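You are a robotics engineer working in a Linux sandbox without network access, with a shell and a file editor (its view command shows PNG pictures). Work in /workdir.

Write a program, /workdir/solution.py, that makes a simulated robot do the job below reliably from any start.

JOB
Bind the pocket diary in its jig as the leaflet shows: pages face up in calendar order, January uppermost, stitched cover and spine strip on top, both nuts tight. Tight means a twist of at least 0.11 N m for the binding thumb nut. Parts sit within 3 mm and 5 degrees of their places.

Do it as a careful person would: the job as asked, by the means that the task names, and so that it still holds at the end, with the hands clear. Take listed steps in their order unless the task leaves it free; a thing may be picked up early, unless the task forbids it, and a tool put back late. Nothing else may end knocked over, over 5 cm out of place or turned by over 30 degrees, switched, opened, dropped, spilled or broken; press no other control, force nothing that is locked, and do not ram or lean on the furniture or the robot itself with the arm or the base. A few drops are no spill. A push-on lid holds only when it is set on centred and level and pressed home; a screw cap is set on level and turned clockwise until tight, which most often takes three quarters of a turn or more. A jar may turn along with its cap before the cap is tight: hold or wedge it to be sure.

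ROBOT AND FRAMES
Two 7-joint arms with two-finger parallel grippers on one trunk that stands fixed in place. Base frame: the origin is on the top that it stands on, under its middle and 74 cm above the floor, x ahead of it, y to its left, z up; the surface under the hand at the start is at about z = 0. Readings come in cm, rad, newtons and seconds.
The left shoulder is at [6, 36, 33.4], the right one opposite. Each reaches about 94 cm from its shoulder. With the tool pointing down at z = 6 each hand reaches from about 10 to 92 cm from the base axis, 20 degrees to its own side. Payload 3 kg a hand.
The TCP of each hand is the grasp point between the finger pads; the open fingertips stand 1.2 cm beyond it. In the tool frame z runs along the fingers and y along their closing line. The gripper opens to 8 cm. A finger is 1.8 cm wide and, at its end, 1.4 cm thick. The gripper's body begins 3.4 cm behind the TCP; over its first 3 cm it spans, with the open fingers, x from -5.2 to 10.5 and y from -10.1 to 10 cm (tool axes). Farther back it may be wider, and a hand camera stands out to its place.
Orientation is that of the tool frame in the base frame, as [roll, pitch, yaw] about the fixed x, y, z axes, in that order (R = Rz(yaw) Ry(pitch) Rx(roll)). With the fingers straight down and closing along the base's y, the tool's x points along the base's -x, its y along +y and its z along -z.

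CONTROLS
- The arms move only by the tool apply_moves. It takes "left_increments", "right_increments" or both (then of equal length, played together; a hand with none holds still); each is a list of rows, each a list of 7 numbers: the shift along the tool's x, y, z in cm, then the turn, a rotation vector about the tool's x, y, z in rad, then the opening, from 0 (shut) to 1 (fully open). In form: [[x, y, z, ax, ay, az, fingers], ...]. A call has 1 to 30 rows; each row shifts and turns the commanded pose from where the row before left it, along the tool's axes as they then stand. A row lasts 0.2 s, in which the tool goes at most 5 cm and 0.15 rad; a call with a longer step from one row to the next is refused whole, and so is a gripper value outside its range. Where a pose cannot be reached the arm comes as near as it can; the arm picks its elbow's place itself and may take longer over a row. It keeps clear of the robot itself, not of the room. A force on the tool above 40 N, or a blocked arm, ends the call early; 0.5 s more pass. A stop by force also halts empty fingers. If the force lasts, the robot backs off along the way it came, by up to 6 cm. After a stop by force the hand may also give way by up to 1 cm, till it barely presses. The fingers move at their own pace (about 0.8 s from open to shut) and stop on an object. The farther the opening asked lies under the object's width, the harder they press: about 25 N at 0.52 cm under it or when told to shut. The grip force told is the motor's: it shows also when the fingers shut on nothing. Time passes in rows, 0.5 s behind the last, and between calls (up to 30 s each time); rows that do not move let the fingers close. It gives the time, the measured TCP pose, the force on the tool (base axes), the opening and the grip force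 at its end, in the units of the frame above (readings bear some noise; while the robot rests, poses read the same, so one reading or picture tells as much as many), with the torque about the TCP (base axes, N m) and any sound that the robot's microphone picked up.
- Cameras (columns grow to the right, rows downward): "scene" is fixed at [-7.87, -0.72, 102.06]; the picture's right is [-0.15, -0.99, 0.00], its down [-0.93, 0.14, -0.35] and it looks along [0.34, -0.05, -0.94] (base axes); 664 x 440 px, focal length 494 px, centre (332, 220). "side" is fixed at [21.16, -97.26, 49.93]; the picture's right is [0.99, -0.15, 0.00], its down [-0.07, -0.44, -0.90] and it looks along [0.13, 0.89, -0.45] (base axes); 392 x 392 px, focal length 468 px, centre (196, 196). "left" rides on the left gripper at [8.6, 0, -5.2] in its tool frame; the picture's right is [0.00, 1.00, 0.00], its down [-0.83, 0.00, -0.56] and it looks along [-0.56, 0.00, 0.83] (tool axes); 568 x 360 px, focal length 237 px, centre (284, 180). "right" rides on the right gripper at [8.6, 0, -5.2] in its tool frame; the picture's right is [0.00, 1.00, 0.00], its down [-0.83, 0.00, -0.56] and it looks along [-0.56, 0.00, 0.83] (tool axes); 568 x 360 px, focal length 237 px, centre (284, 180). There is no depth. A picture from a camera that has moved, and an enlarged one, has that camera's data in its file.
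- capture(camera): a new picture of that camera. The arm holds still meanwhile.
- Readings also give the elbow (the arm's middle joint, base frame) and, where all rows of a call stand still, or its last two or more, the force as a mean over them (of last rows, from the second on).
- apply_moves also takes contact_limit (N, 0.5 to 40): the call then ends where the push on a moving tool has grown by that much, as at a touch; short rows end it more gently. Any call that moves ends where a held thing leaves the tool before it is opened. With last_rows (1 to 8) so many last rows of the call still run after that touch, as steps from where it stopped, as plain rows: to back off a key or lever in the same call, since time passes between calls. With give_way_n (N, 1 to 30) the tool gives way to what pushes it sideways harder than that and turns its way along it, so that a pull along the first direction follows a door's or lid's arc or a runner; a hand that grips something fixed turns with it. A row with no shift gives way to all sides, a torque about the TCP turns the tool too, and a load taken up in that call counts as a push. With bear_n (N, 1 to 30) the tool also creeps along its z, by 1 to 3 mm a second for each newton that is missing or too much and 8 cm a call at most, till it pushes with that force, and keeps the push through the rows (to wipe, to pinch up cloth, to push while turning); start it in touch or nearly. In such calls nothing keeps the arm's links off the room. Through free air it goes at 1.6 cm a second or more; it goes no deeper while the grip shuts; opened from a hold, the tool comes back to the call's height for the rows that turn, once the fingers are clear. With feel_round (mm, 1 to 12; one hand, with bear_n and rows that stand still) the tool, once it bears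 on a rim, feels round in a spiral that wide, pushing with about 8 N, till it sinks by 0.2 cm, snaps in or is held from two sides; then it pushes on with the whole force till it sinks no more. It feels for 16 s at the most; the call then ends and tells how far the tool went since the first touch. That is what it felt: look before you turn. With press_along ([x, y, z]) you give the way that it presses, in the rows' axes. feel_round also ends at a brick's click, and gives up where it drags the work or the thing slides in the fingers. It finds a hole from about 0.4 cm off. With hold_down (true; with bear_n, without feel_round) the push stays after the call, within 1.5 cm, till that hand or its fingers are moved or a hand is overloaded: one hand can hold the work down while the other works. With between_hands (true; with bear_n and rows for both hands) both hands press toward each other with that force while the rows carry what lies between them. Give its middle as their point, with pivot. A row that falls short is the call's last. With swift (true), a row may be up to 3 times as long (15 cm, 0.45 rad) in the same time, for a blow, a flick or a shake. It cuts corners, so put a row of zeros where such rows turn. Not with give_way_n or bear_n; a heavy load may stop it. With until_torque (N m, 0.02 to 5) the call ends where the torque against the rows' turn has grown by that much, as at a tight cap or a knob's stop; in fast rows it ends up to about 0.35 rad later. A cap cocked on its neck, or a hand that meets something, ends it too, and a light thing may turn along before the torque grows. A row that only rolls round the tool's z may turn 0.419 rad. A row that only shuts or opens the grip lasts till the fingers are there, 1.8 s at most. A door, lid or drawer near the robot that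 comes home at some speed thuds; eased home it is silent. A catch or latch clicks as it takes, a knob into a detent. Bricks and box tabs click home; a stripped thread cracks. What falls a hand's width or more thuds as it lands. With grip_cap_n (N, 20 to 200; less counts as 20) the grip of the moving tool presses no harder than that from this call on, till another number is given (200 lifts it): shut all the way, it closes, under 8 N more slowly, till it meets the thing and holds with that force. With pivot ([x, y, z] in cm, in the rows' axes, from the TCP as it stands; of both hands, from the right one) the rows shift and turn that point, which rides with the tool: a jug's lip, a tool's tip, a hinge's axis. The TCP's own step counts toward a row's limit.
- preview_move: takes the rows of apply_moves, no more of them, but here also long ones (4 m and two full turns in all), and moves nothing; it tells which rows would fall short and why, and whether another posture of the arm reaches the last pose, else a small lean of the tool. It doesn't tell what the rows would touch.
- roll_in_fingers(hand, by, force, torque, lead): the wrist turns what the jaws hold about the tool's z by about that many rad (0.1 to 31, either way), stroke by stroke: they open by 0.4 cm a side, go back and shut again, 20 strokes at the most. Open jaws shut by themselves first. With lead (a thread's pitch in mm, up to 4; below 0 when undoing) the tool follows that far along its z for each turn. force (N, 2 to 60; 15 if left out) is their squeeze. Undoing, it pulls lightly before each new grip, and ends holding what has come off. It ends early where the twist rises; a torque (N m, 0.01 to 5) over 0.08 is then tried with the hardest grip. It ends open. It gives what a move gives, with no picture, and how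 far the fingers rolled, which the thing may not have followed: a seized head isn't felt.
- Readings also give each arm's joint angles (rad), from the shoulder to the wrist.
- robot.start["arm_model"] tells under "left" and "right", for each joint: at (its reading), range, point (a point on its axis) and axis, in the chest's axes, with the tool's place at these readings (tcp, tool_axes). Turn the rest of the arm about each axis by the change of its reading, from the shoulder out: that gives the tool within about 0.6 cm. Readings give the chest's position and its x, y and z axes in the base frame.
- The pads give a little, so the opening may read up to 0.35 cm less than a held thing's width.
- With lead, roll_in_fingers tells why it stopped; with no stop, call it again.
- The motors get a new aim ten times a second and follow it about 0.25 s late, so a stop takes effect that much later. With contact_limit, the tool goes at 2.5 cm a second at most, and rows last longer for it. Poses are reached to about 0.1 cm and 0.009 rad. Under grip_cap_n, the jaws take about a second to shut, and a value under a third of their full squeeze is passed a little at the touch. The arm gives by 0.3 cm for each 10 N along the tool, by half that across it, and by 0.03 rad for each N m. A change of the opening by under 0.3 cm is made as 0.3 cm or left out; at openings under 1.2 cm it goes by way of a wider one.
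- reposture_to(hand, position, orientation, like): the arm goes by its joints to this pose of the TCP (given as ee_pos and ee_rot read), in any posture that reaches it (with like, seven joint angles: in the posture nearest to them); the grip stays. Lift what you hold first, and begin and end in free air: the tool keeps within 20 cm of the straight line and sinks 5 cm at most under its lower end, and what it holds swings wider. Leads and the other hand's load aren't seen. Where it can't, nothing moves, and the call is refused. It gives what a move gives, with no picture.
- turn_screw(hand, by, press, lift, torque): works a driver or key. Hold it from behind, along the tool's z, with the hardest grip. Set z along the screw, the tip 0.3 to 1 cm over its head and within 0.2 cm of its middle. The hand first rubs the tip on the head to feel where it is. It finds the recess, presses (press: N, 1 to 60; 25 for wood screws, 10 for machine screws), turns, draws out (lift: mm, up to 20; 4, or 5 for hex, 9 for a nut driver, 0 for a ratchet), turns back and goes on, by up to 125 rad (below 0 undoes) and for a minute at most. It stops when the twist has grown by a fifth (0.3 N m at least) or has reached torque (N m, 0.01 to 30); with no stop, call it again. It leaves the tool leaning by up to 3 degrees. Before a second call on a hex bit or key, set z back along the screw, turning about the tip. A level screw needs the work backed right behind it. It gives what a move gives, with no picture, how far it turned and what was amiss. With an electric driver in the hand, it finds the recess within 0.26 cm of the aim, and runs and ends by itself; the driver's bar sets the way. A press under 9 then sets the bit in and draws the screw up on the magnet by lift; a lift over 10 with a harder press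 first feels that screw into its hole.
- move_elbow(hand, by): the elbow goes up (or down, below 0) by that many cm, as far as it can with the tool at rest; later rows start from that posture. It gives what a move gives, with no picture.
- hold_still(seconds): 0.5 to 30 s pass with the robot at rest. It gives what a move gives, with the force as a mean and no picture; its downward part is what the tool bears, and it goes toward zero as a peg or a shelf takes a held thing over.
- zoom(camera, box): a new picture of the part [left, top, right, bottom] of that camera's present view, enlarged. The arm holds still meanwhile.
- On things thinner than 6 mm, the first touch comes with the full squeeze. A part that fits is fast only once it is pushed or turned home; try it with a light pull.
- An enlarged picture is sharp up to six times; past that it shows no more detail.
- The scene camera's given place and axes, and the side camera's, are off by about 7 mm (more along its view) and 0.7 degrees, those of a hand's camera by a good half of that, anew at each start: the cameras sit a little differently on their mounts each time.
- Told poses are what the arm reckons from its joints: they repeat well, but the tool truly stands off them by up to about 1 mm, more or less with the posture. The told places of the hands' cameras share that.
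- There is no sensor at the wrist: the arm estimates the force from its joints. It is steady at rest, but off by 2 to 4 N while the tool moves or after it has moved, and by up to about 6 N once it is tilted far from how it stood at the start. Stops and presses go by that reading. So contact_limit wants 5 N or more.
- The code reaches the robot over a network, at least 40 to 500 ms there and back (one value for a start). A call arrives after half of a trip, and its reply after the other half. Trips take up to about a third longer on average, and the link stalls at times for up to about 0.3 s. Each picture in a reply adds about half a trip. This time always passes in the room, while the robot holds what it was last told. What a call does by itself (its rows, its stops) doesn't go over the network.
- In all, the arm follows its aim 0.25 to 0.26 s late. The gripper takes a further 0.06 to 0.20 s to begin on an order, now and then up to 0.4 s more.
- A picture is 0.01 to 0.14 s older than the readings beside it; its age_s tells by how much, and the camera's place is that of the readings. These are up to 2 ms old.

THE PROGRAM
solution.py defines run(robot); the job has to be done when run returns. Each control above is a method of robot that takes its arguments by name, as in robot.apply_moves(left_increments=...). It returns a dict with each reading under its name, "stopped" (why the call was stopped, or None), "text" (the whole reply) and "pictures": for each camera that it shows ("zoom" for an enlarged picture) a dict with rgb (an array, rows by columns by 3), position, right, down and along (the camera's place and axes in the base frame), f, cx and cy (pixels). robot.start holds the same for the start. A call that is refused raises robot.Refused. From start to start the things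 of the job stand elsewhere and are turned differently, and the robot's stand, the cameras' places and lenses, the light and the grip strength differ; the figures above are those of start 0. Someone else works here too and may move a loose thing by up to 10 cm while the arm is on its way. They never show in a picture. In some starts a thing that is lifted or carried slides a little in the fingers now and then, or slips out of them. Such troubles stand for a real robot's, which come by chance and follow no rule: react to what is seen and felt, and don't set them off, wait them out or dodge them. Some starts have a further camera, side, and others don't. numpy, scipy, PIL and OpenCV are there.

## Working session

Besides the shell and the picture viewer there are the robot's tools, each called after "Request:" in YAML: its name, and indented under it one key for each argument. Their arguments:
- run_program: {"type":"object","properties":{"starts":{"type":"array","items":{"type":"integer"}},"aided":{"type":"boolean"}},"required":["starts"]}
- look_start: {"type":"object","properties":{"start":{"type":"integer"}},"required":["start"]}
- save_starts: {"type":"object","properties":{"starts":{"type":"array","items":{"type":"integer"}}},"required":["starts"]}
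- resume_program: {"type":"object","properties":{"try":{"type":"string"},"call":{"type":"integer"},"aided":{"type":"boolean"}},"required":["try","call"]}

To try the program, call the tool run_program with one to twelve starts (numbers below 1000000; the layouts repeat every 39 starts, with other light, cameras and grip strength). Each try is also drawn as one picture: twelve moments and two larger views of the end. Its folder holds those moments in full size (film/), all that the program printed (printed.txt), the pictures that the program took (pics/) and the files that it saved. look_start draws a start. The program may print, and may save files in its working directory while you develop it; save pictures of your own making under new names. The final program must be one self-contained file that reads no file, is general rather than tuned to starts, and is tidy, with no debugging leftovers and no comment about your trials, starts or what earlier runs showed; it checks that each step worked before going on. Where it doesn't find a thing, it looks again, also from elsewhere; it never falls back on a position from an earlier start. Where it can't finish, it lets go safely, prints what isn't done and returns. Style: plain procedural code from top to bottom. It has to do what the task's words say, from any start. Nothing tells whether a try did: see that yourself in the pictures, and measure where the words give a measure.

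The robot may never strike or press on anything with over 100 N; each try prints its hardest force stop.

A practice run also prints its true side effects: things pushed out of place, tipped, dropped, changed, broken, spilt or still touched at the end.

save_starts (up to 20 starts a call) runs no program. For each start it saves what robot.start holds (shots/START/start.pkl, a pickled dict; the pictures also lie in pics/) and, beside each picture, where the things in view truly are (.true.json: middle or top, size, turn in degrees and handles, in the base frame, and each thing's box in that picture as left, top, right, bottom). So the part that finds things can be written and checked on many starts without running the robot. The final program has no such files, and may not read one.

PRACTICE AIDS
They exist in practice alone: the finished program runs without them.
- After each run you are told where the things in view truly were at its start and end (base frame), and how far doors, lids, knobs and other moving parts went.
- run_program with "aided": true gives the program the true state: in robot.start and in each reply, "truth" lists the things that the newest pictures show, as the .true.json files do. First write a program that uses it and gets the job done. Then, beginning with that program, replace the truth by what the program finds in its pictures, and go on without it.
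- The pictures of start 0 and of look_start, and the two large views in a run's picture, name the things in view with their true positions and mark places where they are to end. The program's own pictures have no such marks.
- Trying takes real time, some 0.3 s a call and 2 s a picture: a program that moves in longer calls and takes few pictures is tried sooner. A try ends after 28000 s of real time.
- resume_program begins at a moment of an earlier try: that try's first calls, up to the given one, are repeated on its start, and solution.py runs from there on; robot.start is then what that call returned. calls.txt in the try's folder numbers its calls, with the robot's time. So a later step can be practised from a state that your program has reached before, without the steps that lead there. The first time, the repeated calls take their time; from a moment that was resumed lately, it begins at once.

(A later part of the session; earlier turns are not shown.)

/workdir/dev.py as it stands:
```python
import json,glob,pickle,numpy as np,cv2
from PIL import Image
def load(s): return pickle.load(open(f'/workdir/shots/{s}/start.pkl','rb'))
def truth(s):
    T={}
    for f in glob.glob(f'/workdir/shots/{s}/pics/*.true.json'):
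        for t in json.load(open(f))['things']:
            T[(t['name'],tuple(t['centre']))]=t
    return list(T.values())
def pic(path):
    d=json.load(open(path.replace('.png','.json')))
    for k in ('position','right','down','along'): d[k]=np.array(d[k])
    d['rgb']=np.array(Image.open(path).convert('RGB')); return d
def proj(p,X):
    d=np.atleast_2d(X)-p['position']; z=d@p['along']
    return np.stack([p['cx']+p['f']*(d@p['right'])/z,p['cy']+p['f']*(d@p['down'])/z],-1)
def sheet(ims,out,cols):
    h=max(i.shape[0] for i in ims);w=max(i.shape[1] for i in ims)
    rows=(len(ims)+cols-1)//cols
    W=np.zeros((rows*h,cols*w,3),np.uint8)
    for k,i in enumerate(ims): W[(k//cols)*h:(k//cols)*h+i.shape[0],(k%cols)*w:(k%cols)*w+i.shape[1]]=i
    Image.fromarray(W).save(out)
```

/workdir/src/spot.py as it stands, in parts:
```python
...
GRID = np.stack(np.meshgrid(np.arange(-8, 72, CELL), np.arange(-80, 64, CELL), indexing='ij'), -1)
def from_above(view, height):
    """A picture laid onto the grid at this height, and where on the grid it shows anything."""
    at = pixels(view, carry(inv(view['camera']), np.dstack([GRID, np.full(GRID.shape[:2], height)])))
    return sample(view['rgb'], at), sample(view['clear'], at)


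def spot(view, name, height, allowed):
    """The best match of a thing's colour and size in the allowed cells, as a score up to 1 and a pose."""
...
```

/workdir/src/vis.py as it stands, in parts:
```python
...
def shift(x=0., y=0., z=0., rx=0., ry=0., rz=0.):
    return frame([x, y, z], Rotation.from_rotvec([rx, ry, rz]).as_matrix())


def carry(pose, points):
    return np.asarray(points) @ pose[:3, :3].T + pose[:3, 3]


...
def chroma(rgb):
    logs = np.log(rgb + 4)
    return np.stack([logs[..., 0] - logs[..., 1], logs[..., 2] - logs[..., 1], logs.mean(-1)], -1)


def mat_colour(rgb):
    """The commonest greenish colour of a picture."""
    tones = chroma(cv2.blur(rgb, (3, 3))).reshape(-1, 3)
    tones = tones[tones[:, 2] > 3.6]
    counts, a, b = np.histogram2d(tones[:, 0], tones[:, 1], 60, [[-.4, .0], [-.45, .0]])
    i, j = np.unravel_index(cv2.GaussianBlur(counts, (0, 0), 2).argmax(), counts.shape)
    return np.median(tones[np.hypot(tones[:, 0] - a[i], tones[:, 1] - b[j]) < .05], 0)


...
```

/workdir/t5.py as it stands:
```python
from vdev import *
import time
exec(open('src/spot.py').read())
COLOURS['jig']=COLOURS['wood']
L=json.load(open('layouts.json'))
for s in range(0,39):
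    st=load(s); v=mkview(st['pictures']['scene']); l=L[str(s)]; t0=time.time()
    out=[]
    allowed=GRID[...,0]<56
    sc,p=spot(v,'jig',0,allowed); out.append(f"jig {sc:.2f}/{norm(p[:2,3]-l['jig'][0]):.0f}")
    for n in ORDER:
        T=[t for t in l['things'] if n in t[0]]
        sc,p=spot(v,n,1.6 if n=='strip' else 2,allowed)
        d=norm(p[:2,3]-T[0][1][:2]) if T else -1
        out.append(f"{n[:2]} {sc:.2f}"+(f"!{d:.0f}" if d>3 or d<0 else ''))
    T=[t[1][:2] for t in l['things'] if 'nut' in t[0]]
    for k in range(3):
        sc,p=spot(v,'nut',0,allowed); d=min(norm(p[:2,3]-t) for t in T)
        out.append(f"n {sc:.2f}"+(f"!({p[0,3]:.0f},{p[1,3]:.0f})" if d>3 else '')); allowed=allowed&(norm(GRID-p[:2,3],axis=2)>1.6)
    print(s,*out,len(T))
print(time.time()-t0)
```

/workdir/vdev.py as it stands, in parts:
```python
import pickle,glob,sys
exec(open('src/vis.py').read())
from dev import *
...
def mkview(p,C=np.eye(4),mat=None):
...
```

View /workdir/view/a.png

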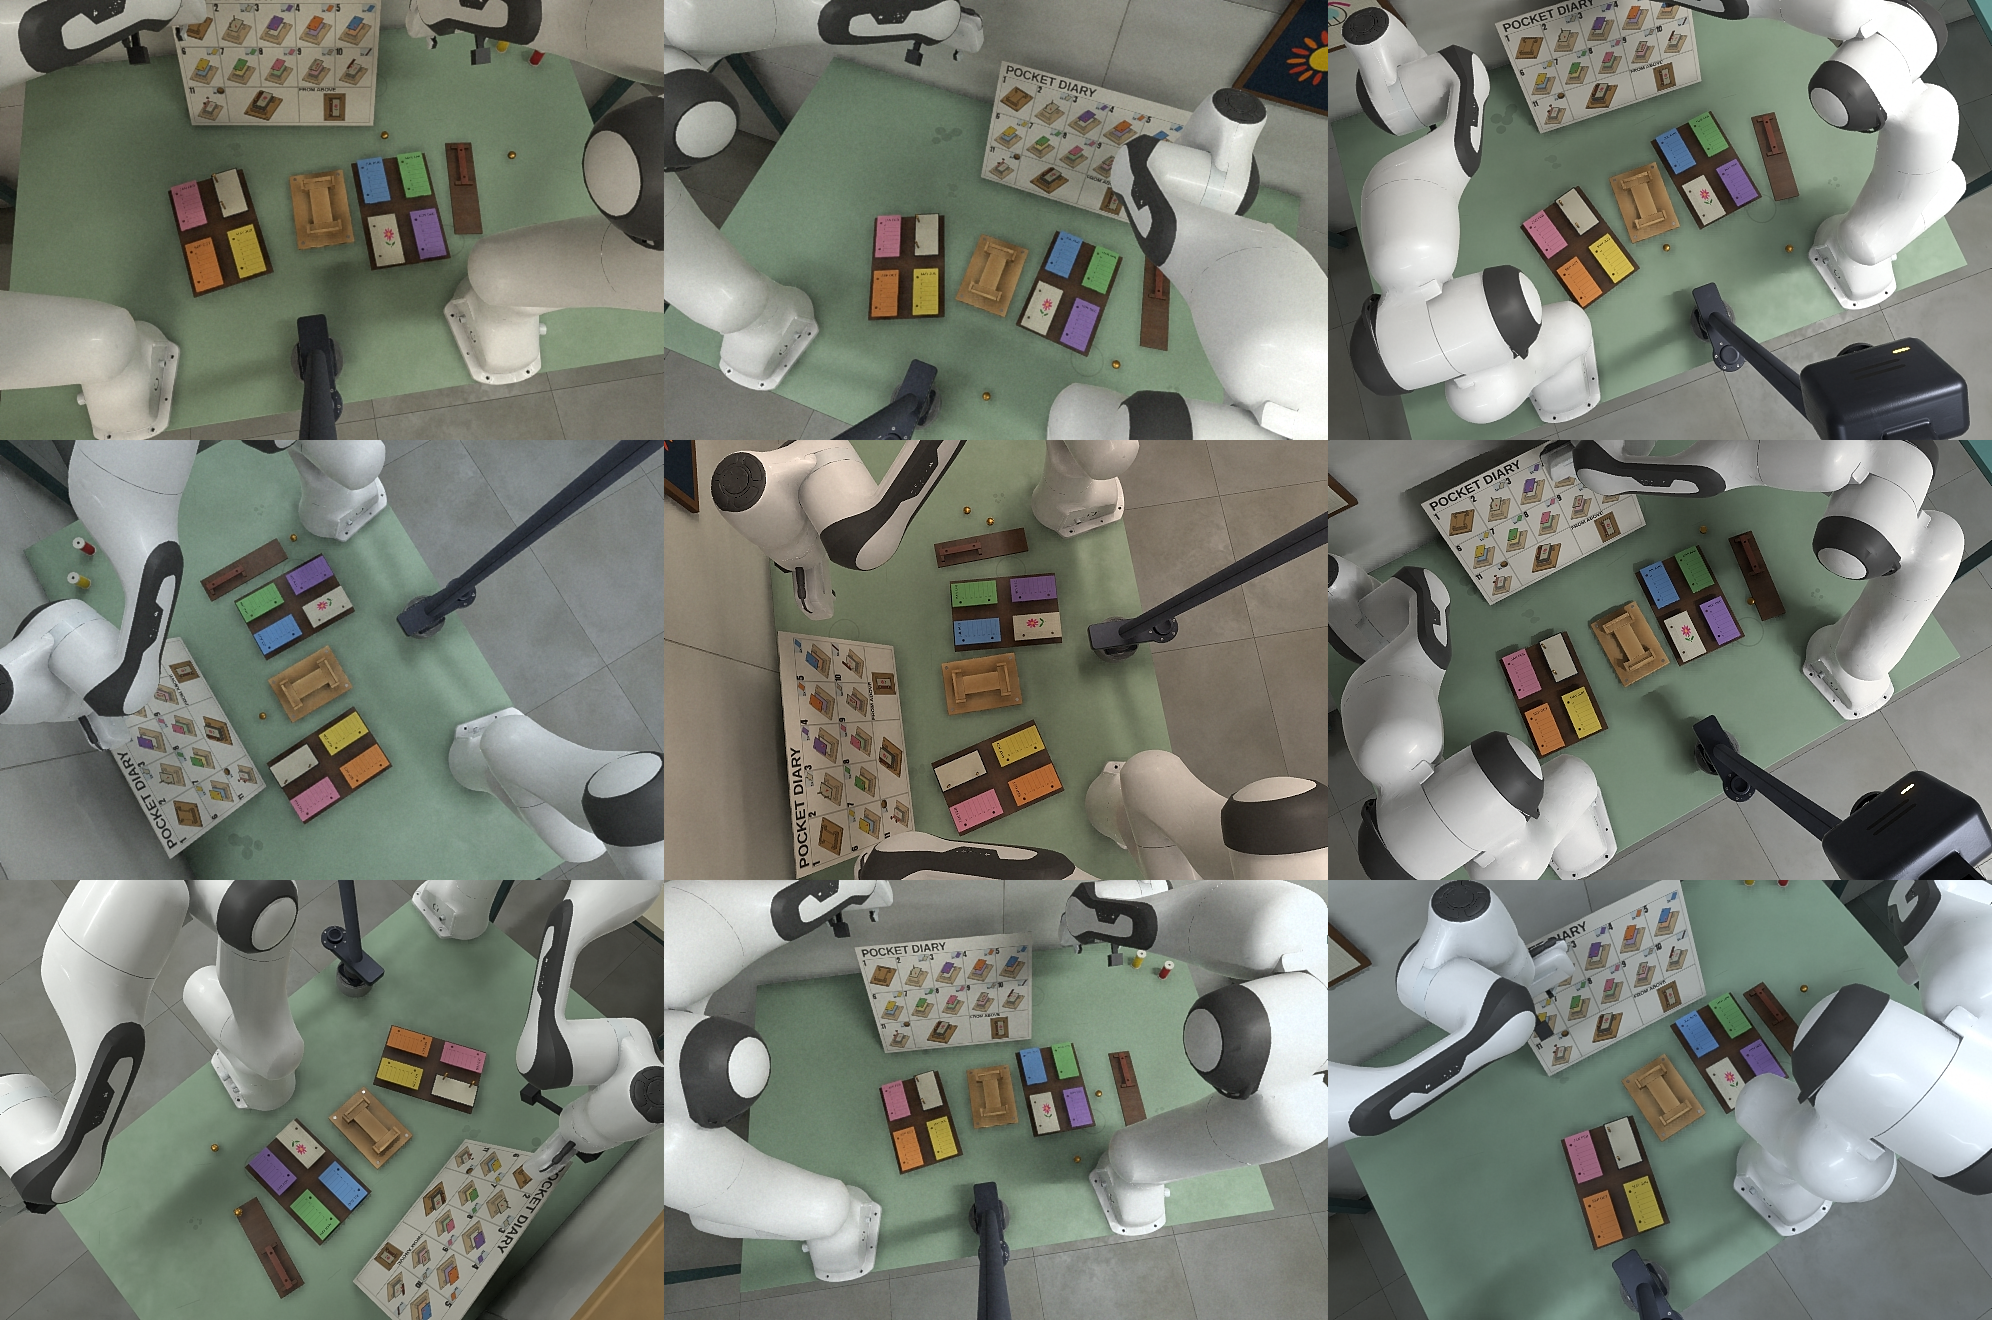

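```bash
cd /workdir; python3 - <<'E'
s=open('src/vis.py').read()
s=s.replace("tones = tones[tones[:, 2] > 3.6]","tones = tones[(tones[:, 2] > 3.6) & (tones[:, 0] + tones[:, 1] < -.2)]").replace("[[-.4, .0], [-.45, .0]]","[[-.35, .05], [-.4, .0]]")
open('src/vis.py','w').write(s)
E
cat > t6.py <<'E'
from vdev import *
exec(open('src/spot.py').read())
ims=[]
for s in range(39):
    st=load(s); p=st['pictures']['scene']; v=mkview(p); print(s,np.round(p['position']),round(p['f']),*[mat_colour(st['pictures'][c]['rgb'].astype(np.float32)).round(2) for c in('scene','left','right')], 'side' in st['pictures'])
    rgb,seen=from_above(v,0); ims.append(cv2.resize(rgb[::-1,::-1].astype(np.uint8),None,fx=.66,fy=.66,interpolation=cv2.INTER_AREA))
sheet(ims,'view/a.png',5)
E
python3 t6.py; python3 t5.py | awk '$1==2||$1==4||$1==6||$1==19||$1==29||$1==31'
```

```text
0 [ -8.  -1. 102.] 494 [-0.12 -0.22  4.63] [-0.11 -0.19  4.44] [-0.1  -0.19  4.67] True
1 [ -2.  -5. 101.] 525 [-0.2  -0.1   4.64] [-0.19 -0.14  4.62] [-0.18 -0.15  4.59] True
2 [ -0. -15. 105.] 467 [-0.15 -0.18  4.72] [-0.16 -0.22  4.14] [-0.15 -0.19  4.74] True
3 [  1.  16. 101.] 604 [-0.06 -0.24  4.73] [-0.16 -0.16  4.89] [-0.1  -0.2   4.68] True
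4 [ -3.  14. 137.] 595 [-0.13 -0.16  4.79] [-0.14 -0.15  4.7 ] [-0.1  -0.16  4.91] True
5 [ -5.  -4. 105.] 532 [-0.18 -0.1   4.7 ] [-0.18 -0.12  4.77] [-0.19 -0.1   4.56] True
6 [ 28.   7. 108.] 442 [-0.17 -0.12  4.83] [-0.15 -0.14  4.91] [-0.15 -0.12  4.86] True
7 [ -7.   2. 104.] 604 [-0.18 -0.16  4.56] [-0.2  -0.15  4.63] [-0.17 -0.15  4.56] True
8 [ 29.  17. 109.] 479 [-0.05 -0.22  4.64] [-0.16 -0.17  4.65] [-0.13 -0.18  4.74] True
9 [-10. -12. 136.] 604 [-0.07 -0.18  4.67] [-0.12 -0.15  4.74] [-0.12 -0.15  4.6 ] True
10 [ 13.  -5. 110.] 604 [-0.17 -0.11  4.87] [-0.19 -0.1   4.86] [-0.15 -0.11  4.82] True
11 [ 1. -2. 98.] 570 [-0.14 -0.19  4.7 ] [-0.16 -0.19  4.52] [-0.15 -0.17  4.9 ] True
12 [  3.  -8. 107.] 518 [-0.12 -0.18  4.81] [-0.12 -0.18  4.78] [-0.15 -0.18  4.65] True
13 [ 11. -13. 109.] 592 [-0.12 -0.2   4.62] [-0.1  -0.21  4.65] [-0.17 -0.15  4.73] True
14 [  0. -12. 110.] 604 [-0.12 -0.18  4.64] [-0.15 -0.2   4.61] [-0.13 -0.22  4.51] True
15 [ -9.  -4. 106.] 573 [-0.12 -0.2   4.7 ] [-0.1  -0.21  4.71] [-0.1  -0.2   4.55] True
16 [  5.  -4. 103.] 538 [-0.14 -0.11  4.92] [-0.16 -0.12  4.93] [-0.21 -0.07  4.78] True
17 [  6. -10. 112.] 546 [-0.18 -0.1   4.77] [-0.18 -0.09  4.78] [-0.22 -0.09  4.54] True
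18 [ 24.  21. 102.] 501 [-0.11 -0.13  4.75] [-0.17 -0.12  4.74] [-0.1  -0.13  4.78] True
19 [  0.  14. 139.] 604 [-0.14 -0.15  4.64] [-0.18 -0.11  4.43] [-0.12 -0.13  4.52] True
20 [-3. -0. 98.] 529 [-0.18 -0.14  4.61] [-0.16 -0.18  4.5 ] [-0.17 -0.14  4.6 ] True
21 [ -8.  -3. 100.] 594 [-0.1  -0.17  4.67] [-0.1  -0.17  4.64] [-0.13 -0.14  4.72] True
22 [ -3.   1. 106.] 426 [-0.12 -0.21  4.73] [-0.09 -0.23  4.61] [-0.12 -0.2   4.63] True
23 [ 16.  -4. 105.] 488 [-0.1  -0.16  4.76] [-0.15 -0.14  4.6 ] [-0.08 -0.19  4.77] True
24 [ 32.  13. 107.] 489 [-0.17 -0.09  4.85] [-0.19 -0.1   4.81] [-0.16 -0.12  4.88] True
25 [ 8. 21. 97.] 501 [-0.11 -0.16  4.59] [-0.12 -0.16  4.69] [-0.16 -0.16  4.54] True
26 [ -2.  -3. 106.] 553 [-0.13 -0.15  4.59] [-0.12 -0.15  4.75] [-0.09 -0.18  4.7 ] True
27 [ -3.   9. 102.] 595 [-0.1  -0.23  4.66] [-0.16 -0.18  4.9 ] [-0.14 -0.21  4.55] True
28 [ 15. -35. 108.] 554 [-0.16 -0.23  4.62] [-0.14 -0.2   4.76] [-0.13 -0.23  4.6 ] True
29 [ 46. -51. 110.] 473 [-0.15 -0.16  4.75] [-0.17 -0.17  4.48] [-0.16 -0.19  4.72] True
30 [  3. -13. 106.] 604 [-0.12 -0.16  4.73] [-0.17 -0.12  4.59] [-0.14 -0.15  4.66] True
31 [ -5.  -1. 104.] 398 [-0.15 -0.16  4.77] [-0.11 -0.21  4.57] [-0.09 -0.18  4.9 ] True
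32 [ -3.   9. 101.] 604 [-0.13 -0.11  4.89] [-0.15 -0.12  4.95] [-0.18 -0.11  4.94] True
33 [  7. -10. 107.] 490 [-0.19 -0.1   4.7 ] [-0.18 -0.1   4.65] [-0.17 -0.13  4.79] True
34 [  3.   2. 102.] 560 [-0.15 -0.13  4.72] [-0.16 -0.12  4.78] [-0.16 -0.14  4.77] True
35 [ -9.  -9. 102.] 603 [-0.22 -0.08  4.74] [-0.18 -0.1   4.73] [-0.17 -0.11  4.59] True
36 [  7.   7. 102.] 604 [-0.17 -0.11  4.63] [-0.17 -0.13  4.63] [-0.17 -0.1   4.67] True
37 [  8.  12. 101.] 592 [-0.14 -0.15  4.61] [-0.13 -0.15  4.64] [-0.12 -0.15  4.64] True
38 [  8.   2. 104.] 604 [-0.16 -0.19  4.67] [-0.16 -0.18  4.58] [-0.13 -0.19  4.77] True
2 jig 0.90/0 ba 0.85 pu 0.94 or 0.84 bl 0.95 ye 0.87 gr 0.93 pi 0.95 fr 0.84!33 st 0.44!5 n 0.73 n 0.71 n 0.12!(56,-6) 2
4 jig 0.86/0 ba 0.80 pu 0.95 or 0.80 bl 0.96 ye 0.84 gr 0.92 pi 0.93 fr 0.81!30 st 0.52 n 0.74 n 0.61 n 0.07!(44,-2) 2
6 jig 0.87/0 ba 0.85 pu 0.95 or 0.84 bl 0.96 ye 0.87 gr 0.94 pi 0.92 fr 0.85!38 st 0.42 n 0.70 n 0.66 n 0.17!(54,2) 2
19 jig 0.84/0 ba 0.86 pu 0.93 or 0.81 bl 0.94 ye 0.86 gr 0.90 pi 0.95 fr 0.87!29 st 0.59 n 0.82 n 0.61 n 0.06!(44,-4) 2
29 jig 0.63/0 ba 0.82 pu 0.95 or 0.87 bl 0.94 ye 0.86 gr 0.93 pi 0.94 fr 0.82!39 st 0.34 n 0.71 n 0.71 n 0.25!(41,1) 2
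31 jig 0.89/0 ba 0.85 pu 0.88 or 0.73 bl 0.94 ye 0.83 gr 0.90 pi 0.93 fr 0.85!32 st 0.50 n 0.75 n 0.54 n 0.11!(53,9) 2
```

View /workdir/view/a.png

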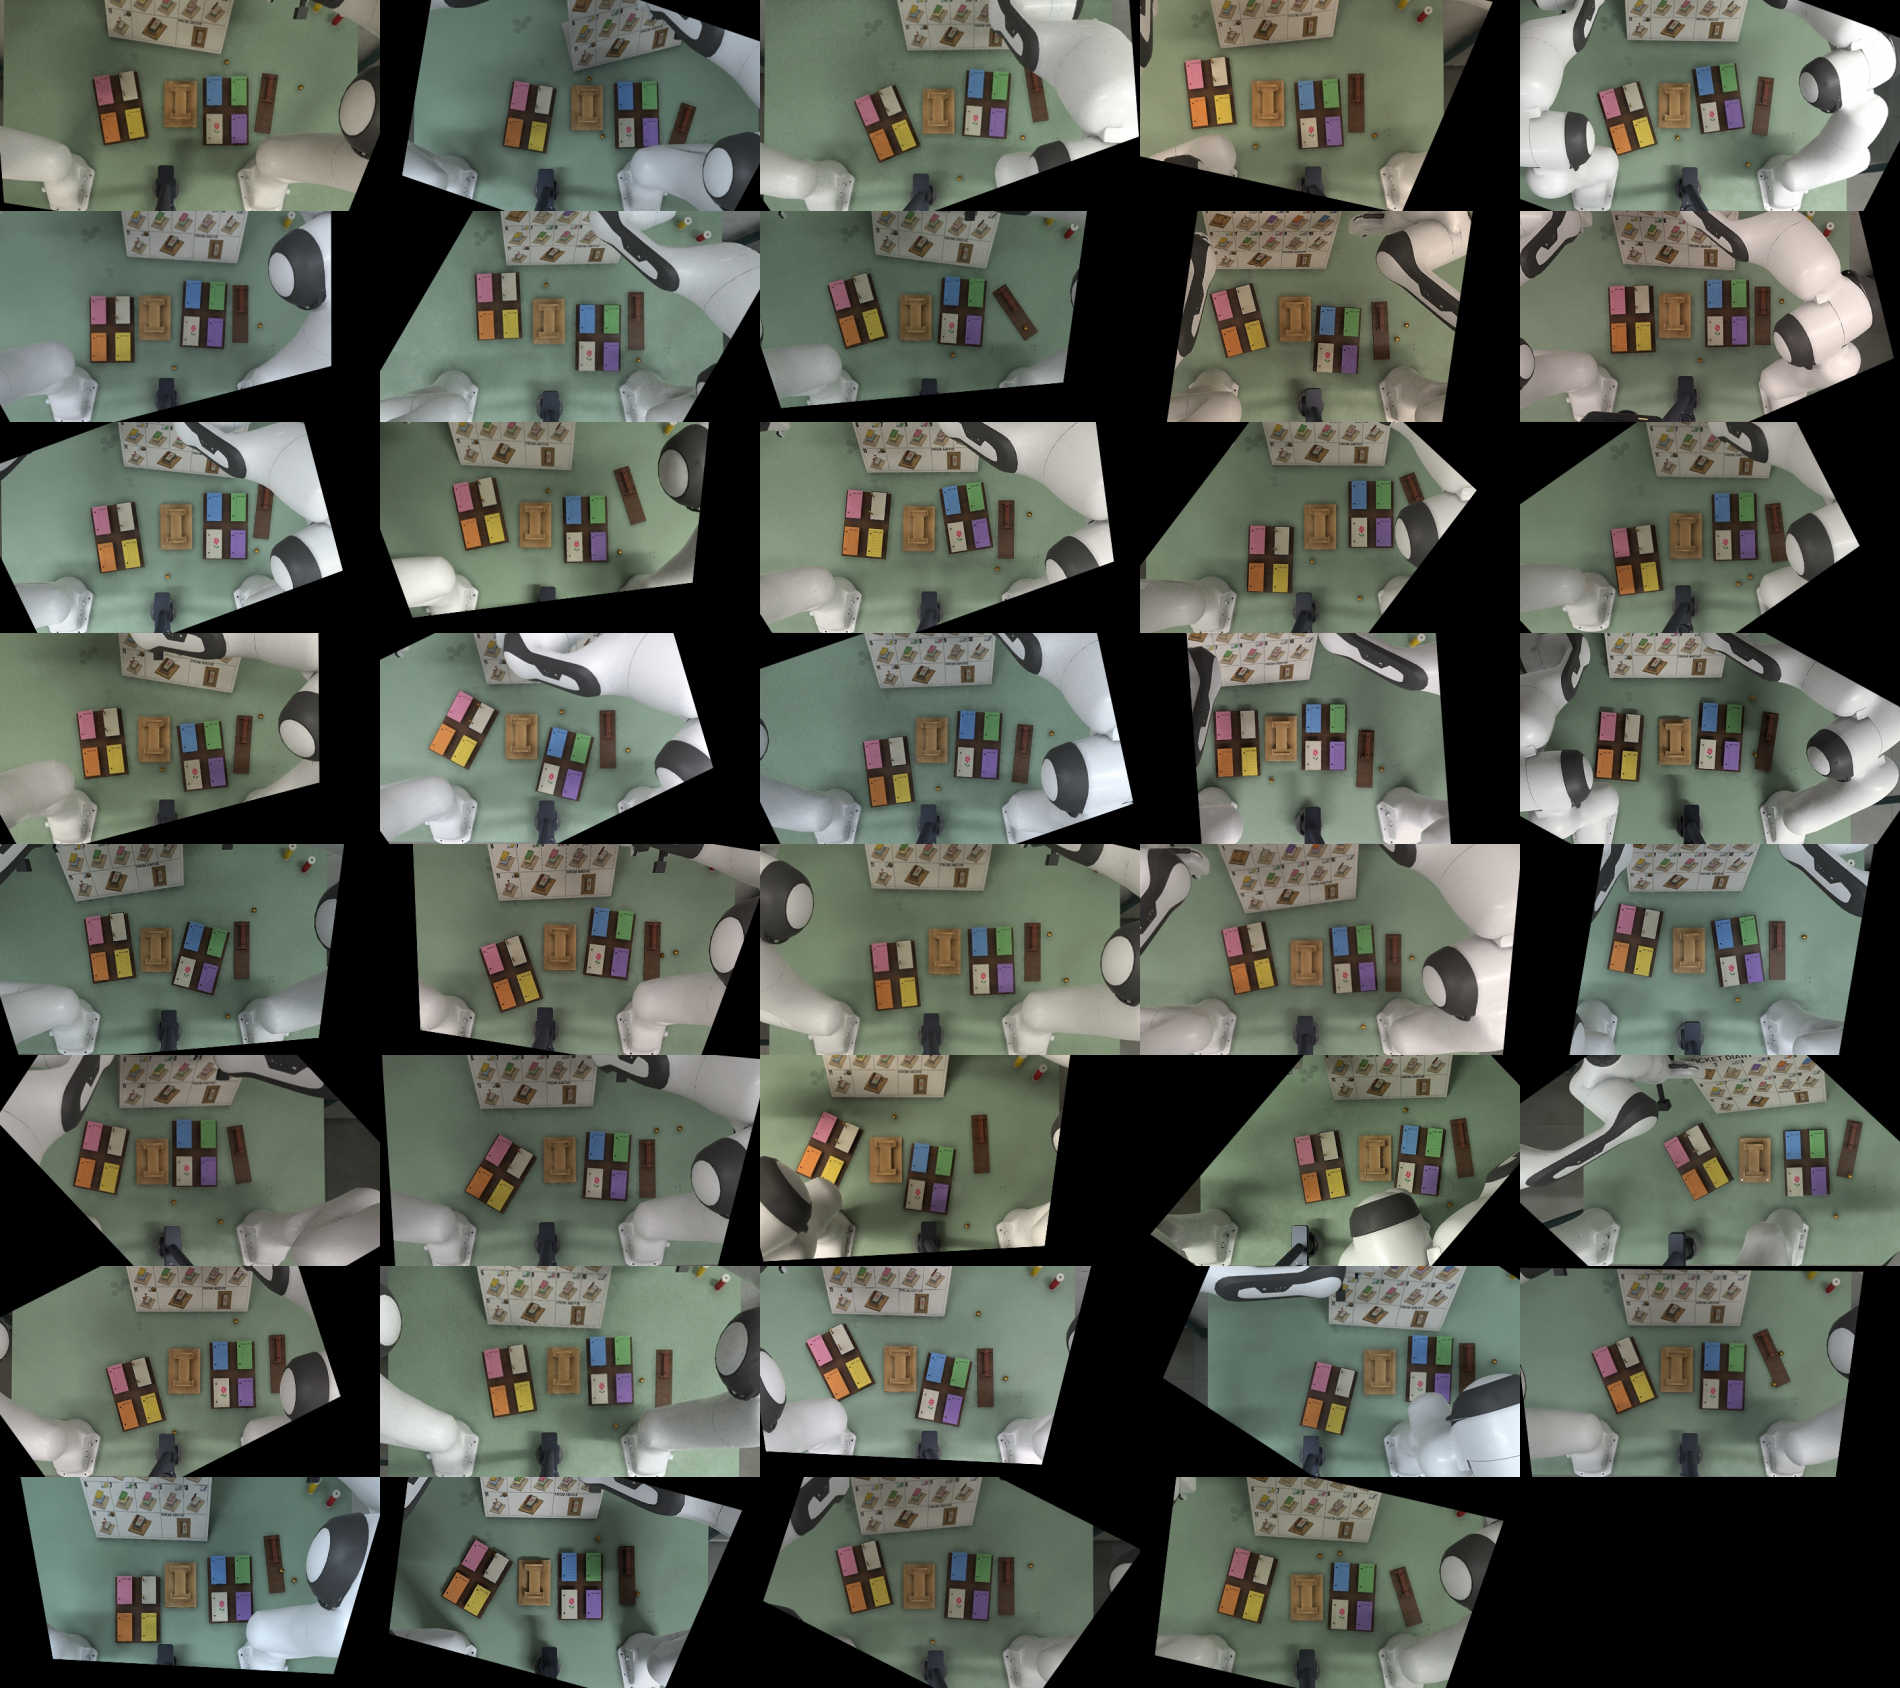

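```bash
cd /workdir; cat > t7.py <<'E'
from vdev import *
exec(open('src/spot.py').read())
for s in (0,2,8,13,18,24,29,31):
    st=load(s); v=mkview(st['pictures']['scene']); t=[t for t in truth(s) if t['name']=='leaflet'][0]
    P=shift(*t['centre'][:2],0,rz=np.radians(t['yaw']+90))
    rgb,seen=from_above(v,0); loc=carry(inv(P),np.dstack([GRID,0*seen])); 
    m=(abs(loc[...,1])<18)&(loc[...,0]>-8)&(loc[...,0]<-3)&(seen>.9)
    c=chroma(rgb)-v['mat']; prof=[(x,np.median(c[(abs(loc[...,1])<18)&(abs(loc[...,0]-x)<.2)][:,0]).round(2)) for x in(-11,-10.5,-10,-9.5,-9,-8.5,-8)]
    print(s,t['size'],np.median(c[m],0).round(2),[float(p[1].round(2)) for p in prof])
    for n in('gathering board','strip rest'):
        for t in truth(s):
            if t['name']==n:
                m=norm(GRID-t['centre'][:2],axis=2)<1.2 if n[0]=='g' else norm(GRID-t['centre'][:2]+[5,0],axis=2)<1.2; print('   ',n,np.median(c[m],0).round(2))
E
python3 t7.py; grep -n "rolled\|twist" runs/016_start0/printed.txt | head -12 | cut -c1-420; cat exp/e8.py
```

```text
0 [42.0, 19.3, 26.5] [0.17 0.07 0.22] [0.0, 0.0, 0.0, 0.0, 0.019999999552965164, 0.10999999940395355, 0.1599999964237213]
    gathering board [ 0.39 -0.08 -0.75]
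    strip rest [ 0.37 -0.05 -0.5 ]
2 [42.0, 19.3, 26.5] [0.16 0.08 0.15] [0.1599999964237213, 0.1599999964237213, 0.1599999964237213, 0.17000000178813934, 0.17000000178813934, 0.17000000178813934, 0.18000000715255737]
    gathering board [ 0.35 -0.09 -0.8 ]
    strip rest [ 0.37 -0.07 -0.49]
8 [42.0, 19.3, 26.5] [0.16 0.07 0.25] [-0.0, 0.05000000074505806, 0.14000000059604645, 0.15000000596046448, 0.15000000596046448, 0.1599999964237213, 0.1599999964237213]
    gathering board [ 0.38 -0.04 -0.65]
    gathering board [ 0.37 -0.06 -0.8 ]
    strip rest [ 0.3   0.02 -0.44]
13 [42.0, 19.3, 26.5] [0.16 0.08 0.19] [-0.0, -0.0, -0.0, -0.0, 0.07000000029802322, 0.15000000596046448, 0.15000000596046448]
    gathering board [ 0.42 -0.08 -0.87]
18 [42.0, 19.3, 26.5] [0.16 0.09 0.33] [0.009999999776482582, 0.009999999776482582, 0.0, 0.05000000074505806, 0.14000000059604645, 0.15000000596046448, 0.15000000596046448]
    gathering board [ 0.47 -0.15 -1.02]
    gathering board [ 0.43 -0.12 -0.73]
24 [42.0, 19.3, 26.5] [0.16 0.07 0.15] [-0.0, -0.0, -0.009999999776482582, 0.019999999552965164, 0.15000000596046448, 0.1599999964237213, 0.1599999964237213]
    gathering board [ 0.4  -0.07 -0.79]
    gathering board [ 0.34 -0.02 -0.61]
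29 [42.0, 19.3, 26.5] [0.15 0.08 0.28] [-0.0, -0.0, -0.0, 0.019999999552965164, 0.14000000059604645, 0.15000000596046448, 0.15000000596046448]
    gathering board [ 0.35 -0.02 -0.73]
31 [42.0, 19.3, 26.5] [0.16 0.08 0.19] [-0.0, -0.0, -0.0, -0.0, 0.019999999552965164, 0.11999999731779099, 0.15000000596046448]
    gathering board [ 0.37 -0.1  -0.75]
    strip rest [ 0.38 -0.04 -0.35]
1:0.05 0.017 2 the twist at the wrist rose to the torque asked for [(-172.0, [28.3, -3.1, 6.6])] [28.34, -3.15, 7.27]
2:0.08 0.035 2 the twist at the wrist rose to the torque asked for [(-178.0, [28.3, -3.1, 6.6])] [28.31, -3.13, 7.26]
3:0.1 0.157 2 the twist at the wrist rose to the torque asked for [(168.0, [28.3, -3.1, 6.6])] [28.31, -3.08, 7.24]
4:0.11 0.035 2 the twist at the wrist rose to the torque asked for [(162.0, [28.3, -3.1, 6.6])] [28.3, -3.07, 7.22]
5:0.12 0.035 2 the twist at the wrist rose to the torque asked for [(157.0, [28.3, -3.1, 6.6])] [28.26, -3.03, 7.2]
6:0.13 0.035 2 the twist at the wrist rose to the torque asked for [(150.0, [28.3, -3.1, 6.6])] [28.31, -3.05, 7.19]
7:0.14 0.035 2 the twist at the wrist rose to the torque asked for [(149.0, [28.3, -3.1, 6.6])] [28.3, -3.02, 7.22]
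8:0.15 0.035 2 the twist at the wrist rose to the torque asked for [(137.0, [28.3, -3.1, 6.6])] [28.25, -3.01, 7.21]
9:0.16 1.1 3 the twist at the wrist rose to the torque asked for [(83.0, [28.3, -3.0, 6.6])] [28.22, -2.98, 7.17]
10:0.17 0.157 2 the twist at the wrist rose to the torque asked for [(98.0, [28.3, -3.1, 6.6])] [28.21, -2.97, 7.17]
11:0.18 0.14 2 the twist at the wrist rose to the torque asked for [(112.0, [28.3, -3.1, 6.6])] [28.23, -2.94, 7.17]
13:0.15 0.436 2 the twist at the wrist rose to the torque asked for [(24.0, [28.3, -3.1, 6.6])] [28.21, -3.06, 7.22]
def nut(robot):
    return [(t['yaw'],t['centre'],) for t in robot.capture(camera='right')['truth'] if 'nut' in t['name'] and t['centre'][2]>3]
def rows(r): return call('apply_moves','right',True,right_increments=r)
def run(robot):
    init(robot); h='right'
    S['last']=robot.hold_still(seconds=.5); S['g'][h]=.35
    for k in range(12):
        z=7.35
        go(h,[28.32,-3.1,z],down(20),still=1,quiet=True); go(h,[28.32,-3.1,z],down(20),still=1,quiet=True)
        a=rows([[0,0,0,0,0,0,0]])
        b=rows([[0,0,0,0,0,.07,0]]*10)
        c=robot.hold_still(seconds=3)
        d=rows([[0,0,0,0,0,0,.35]])
        print(k,a['right_ee_pos'],a['right_width'],[x['right_wrist_torque'][2] for x in(a,b,c,d)],b['right_force'],d['right_force'],nut(robot))
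```

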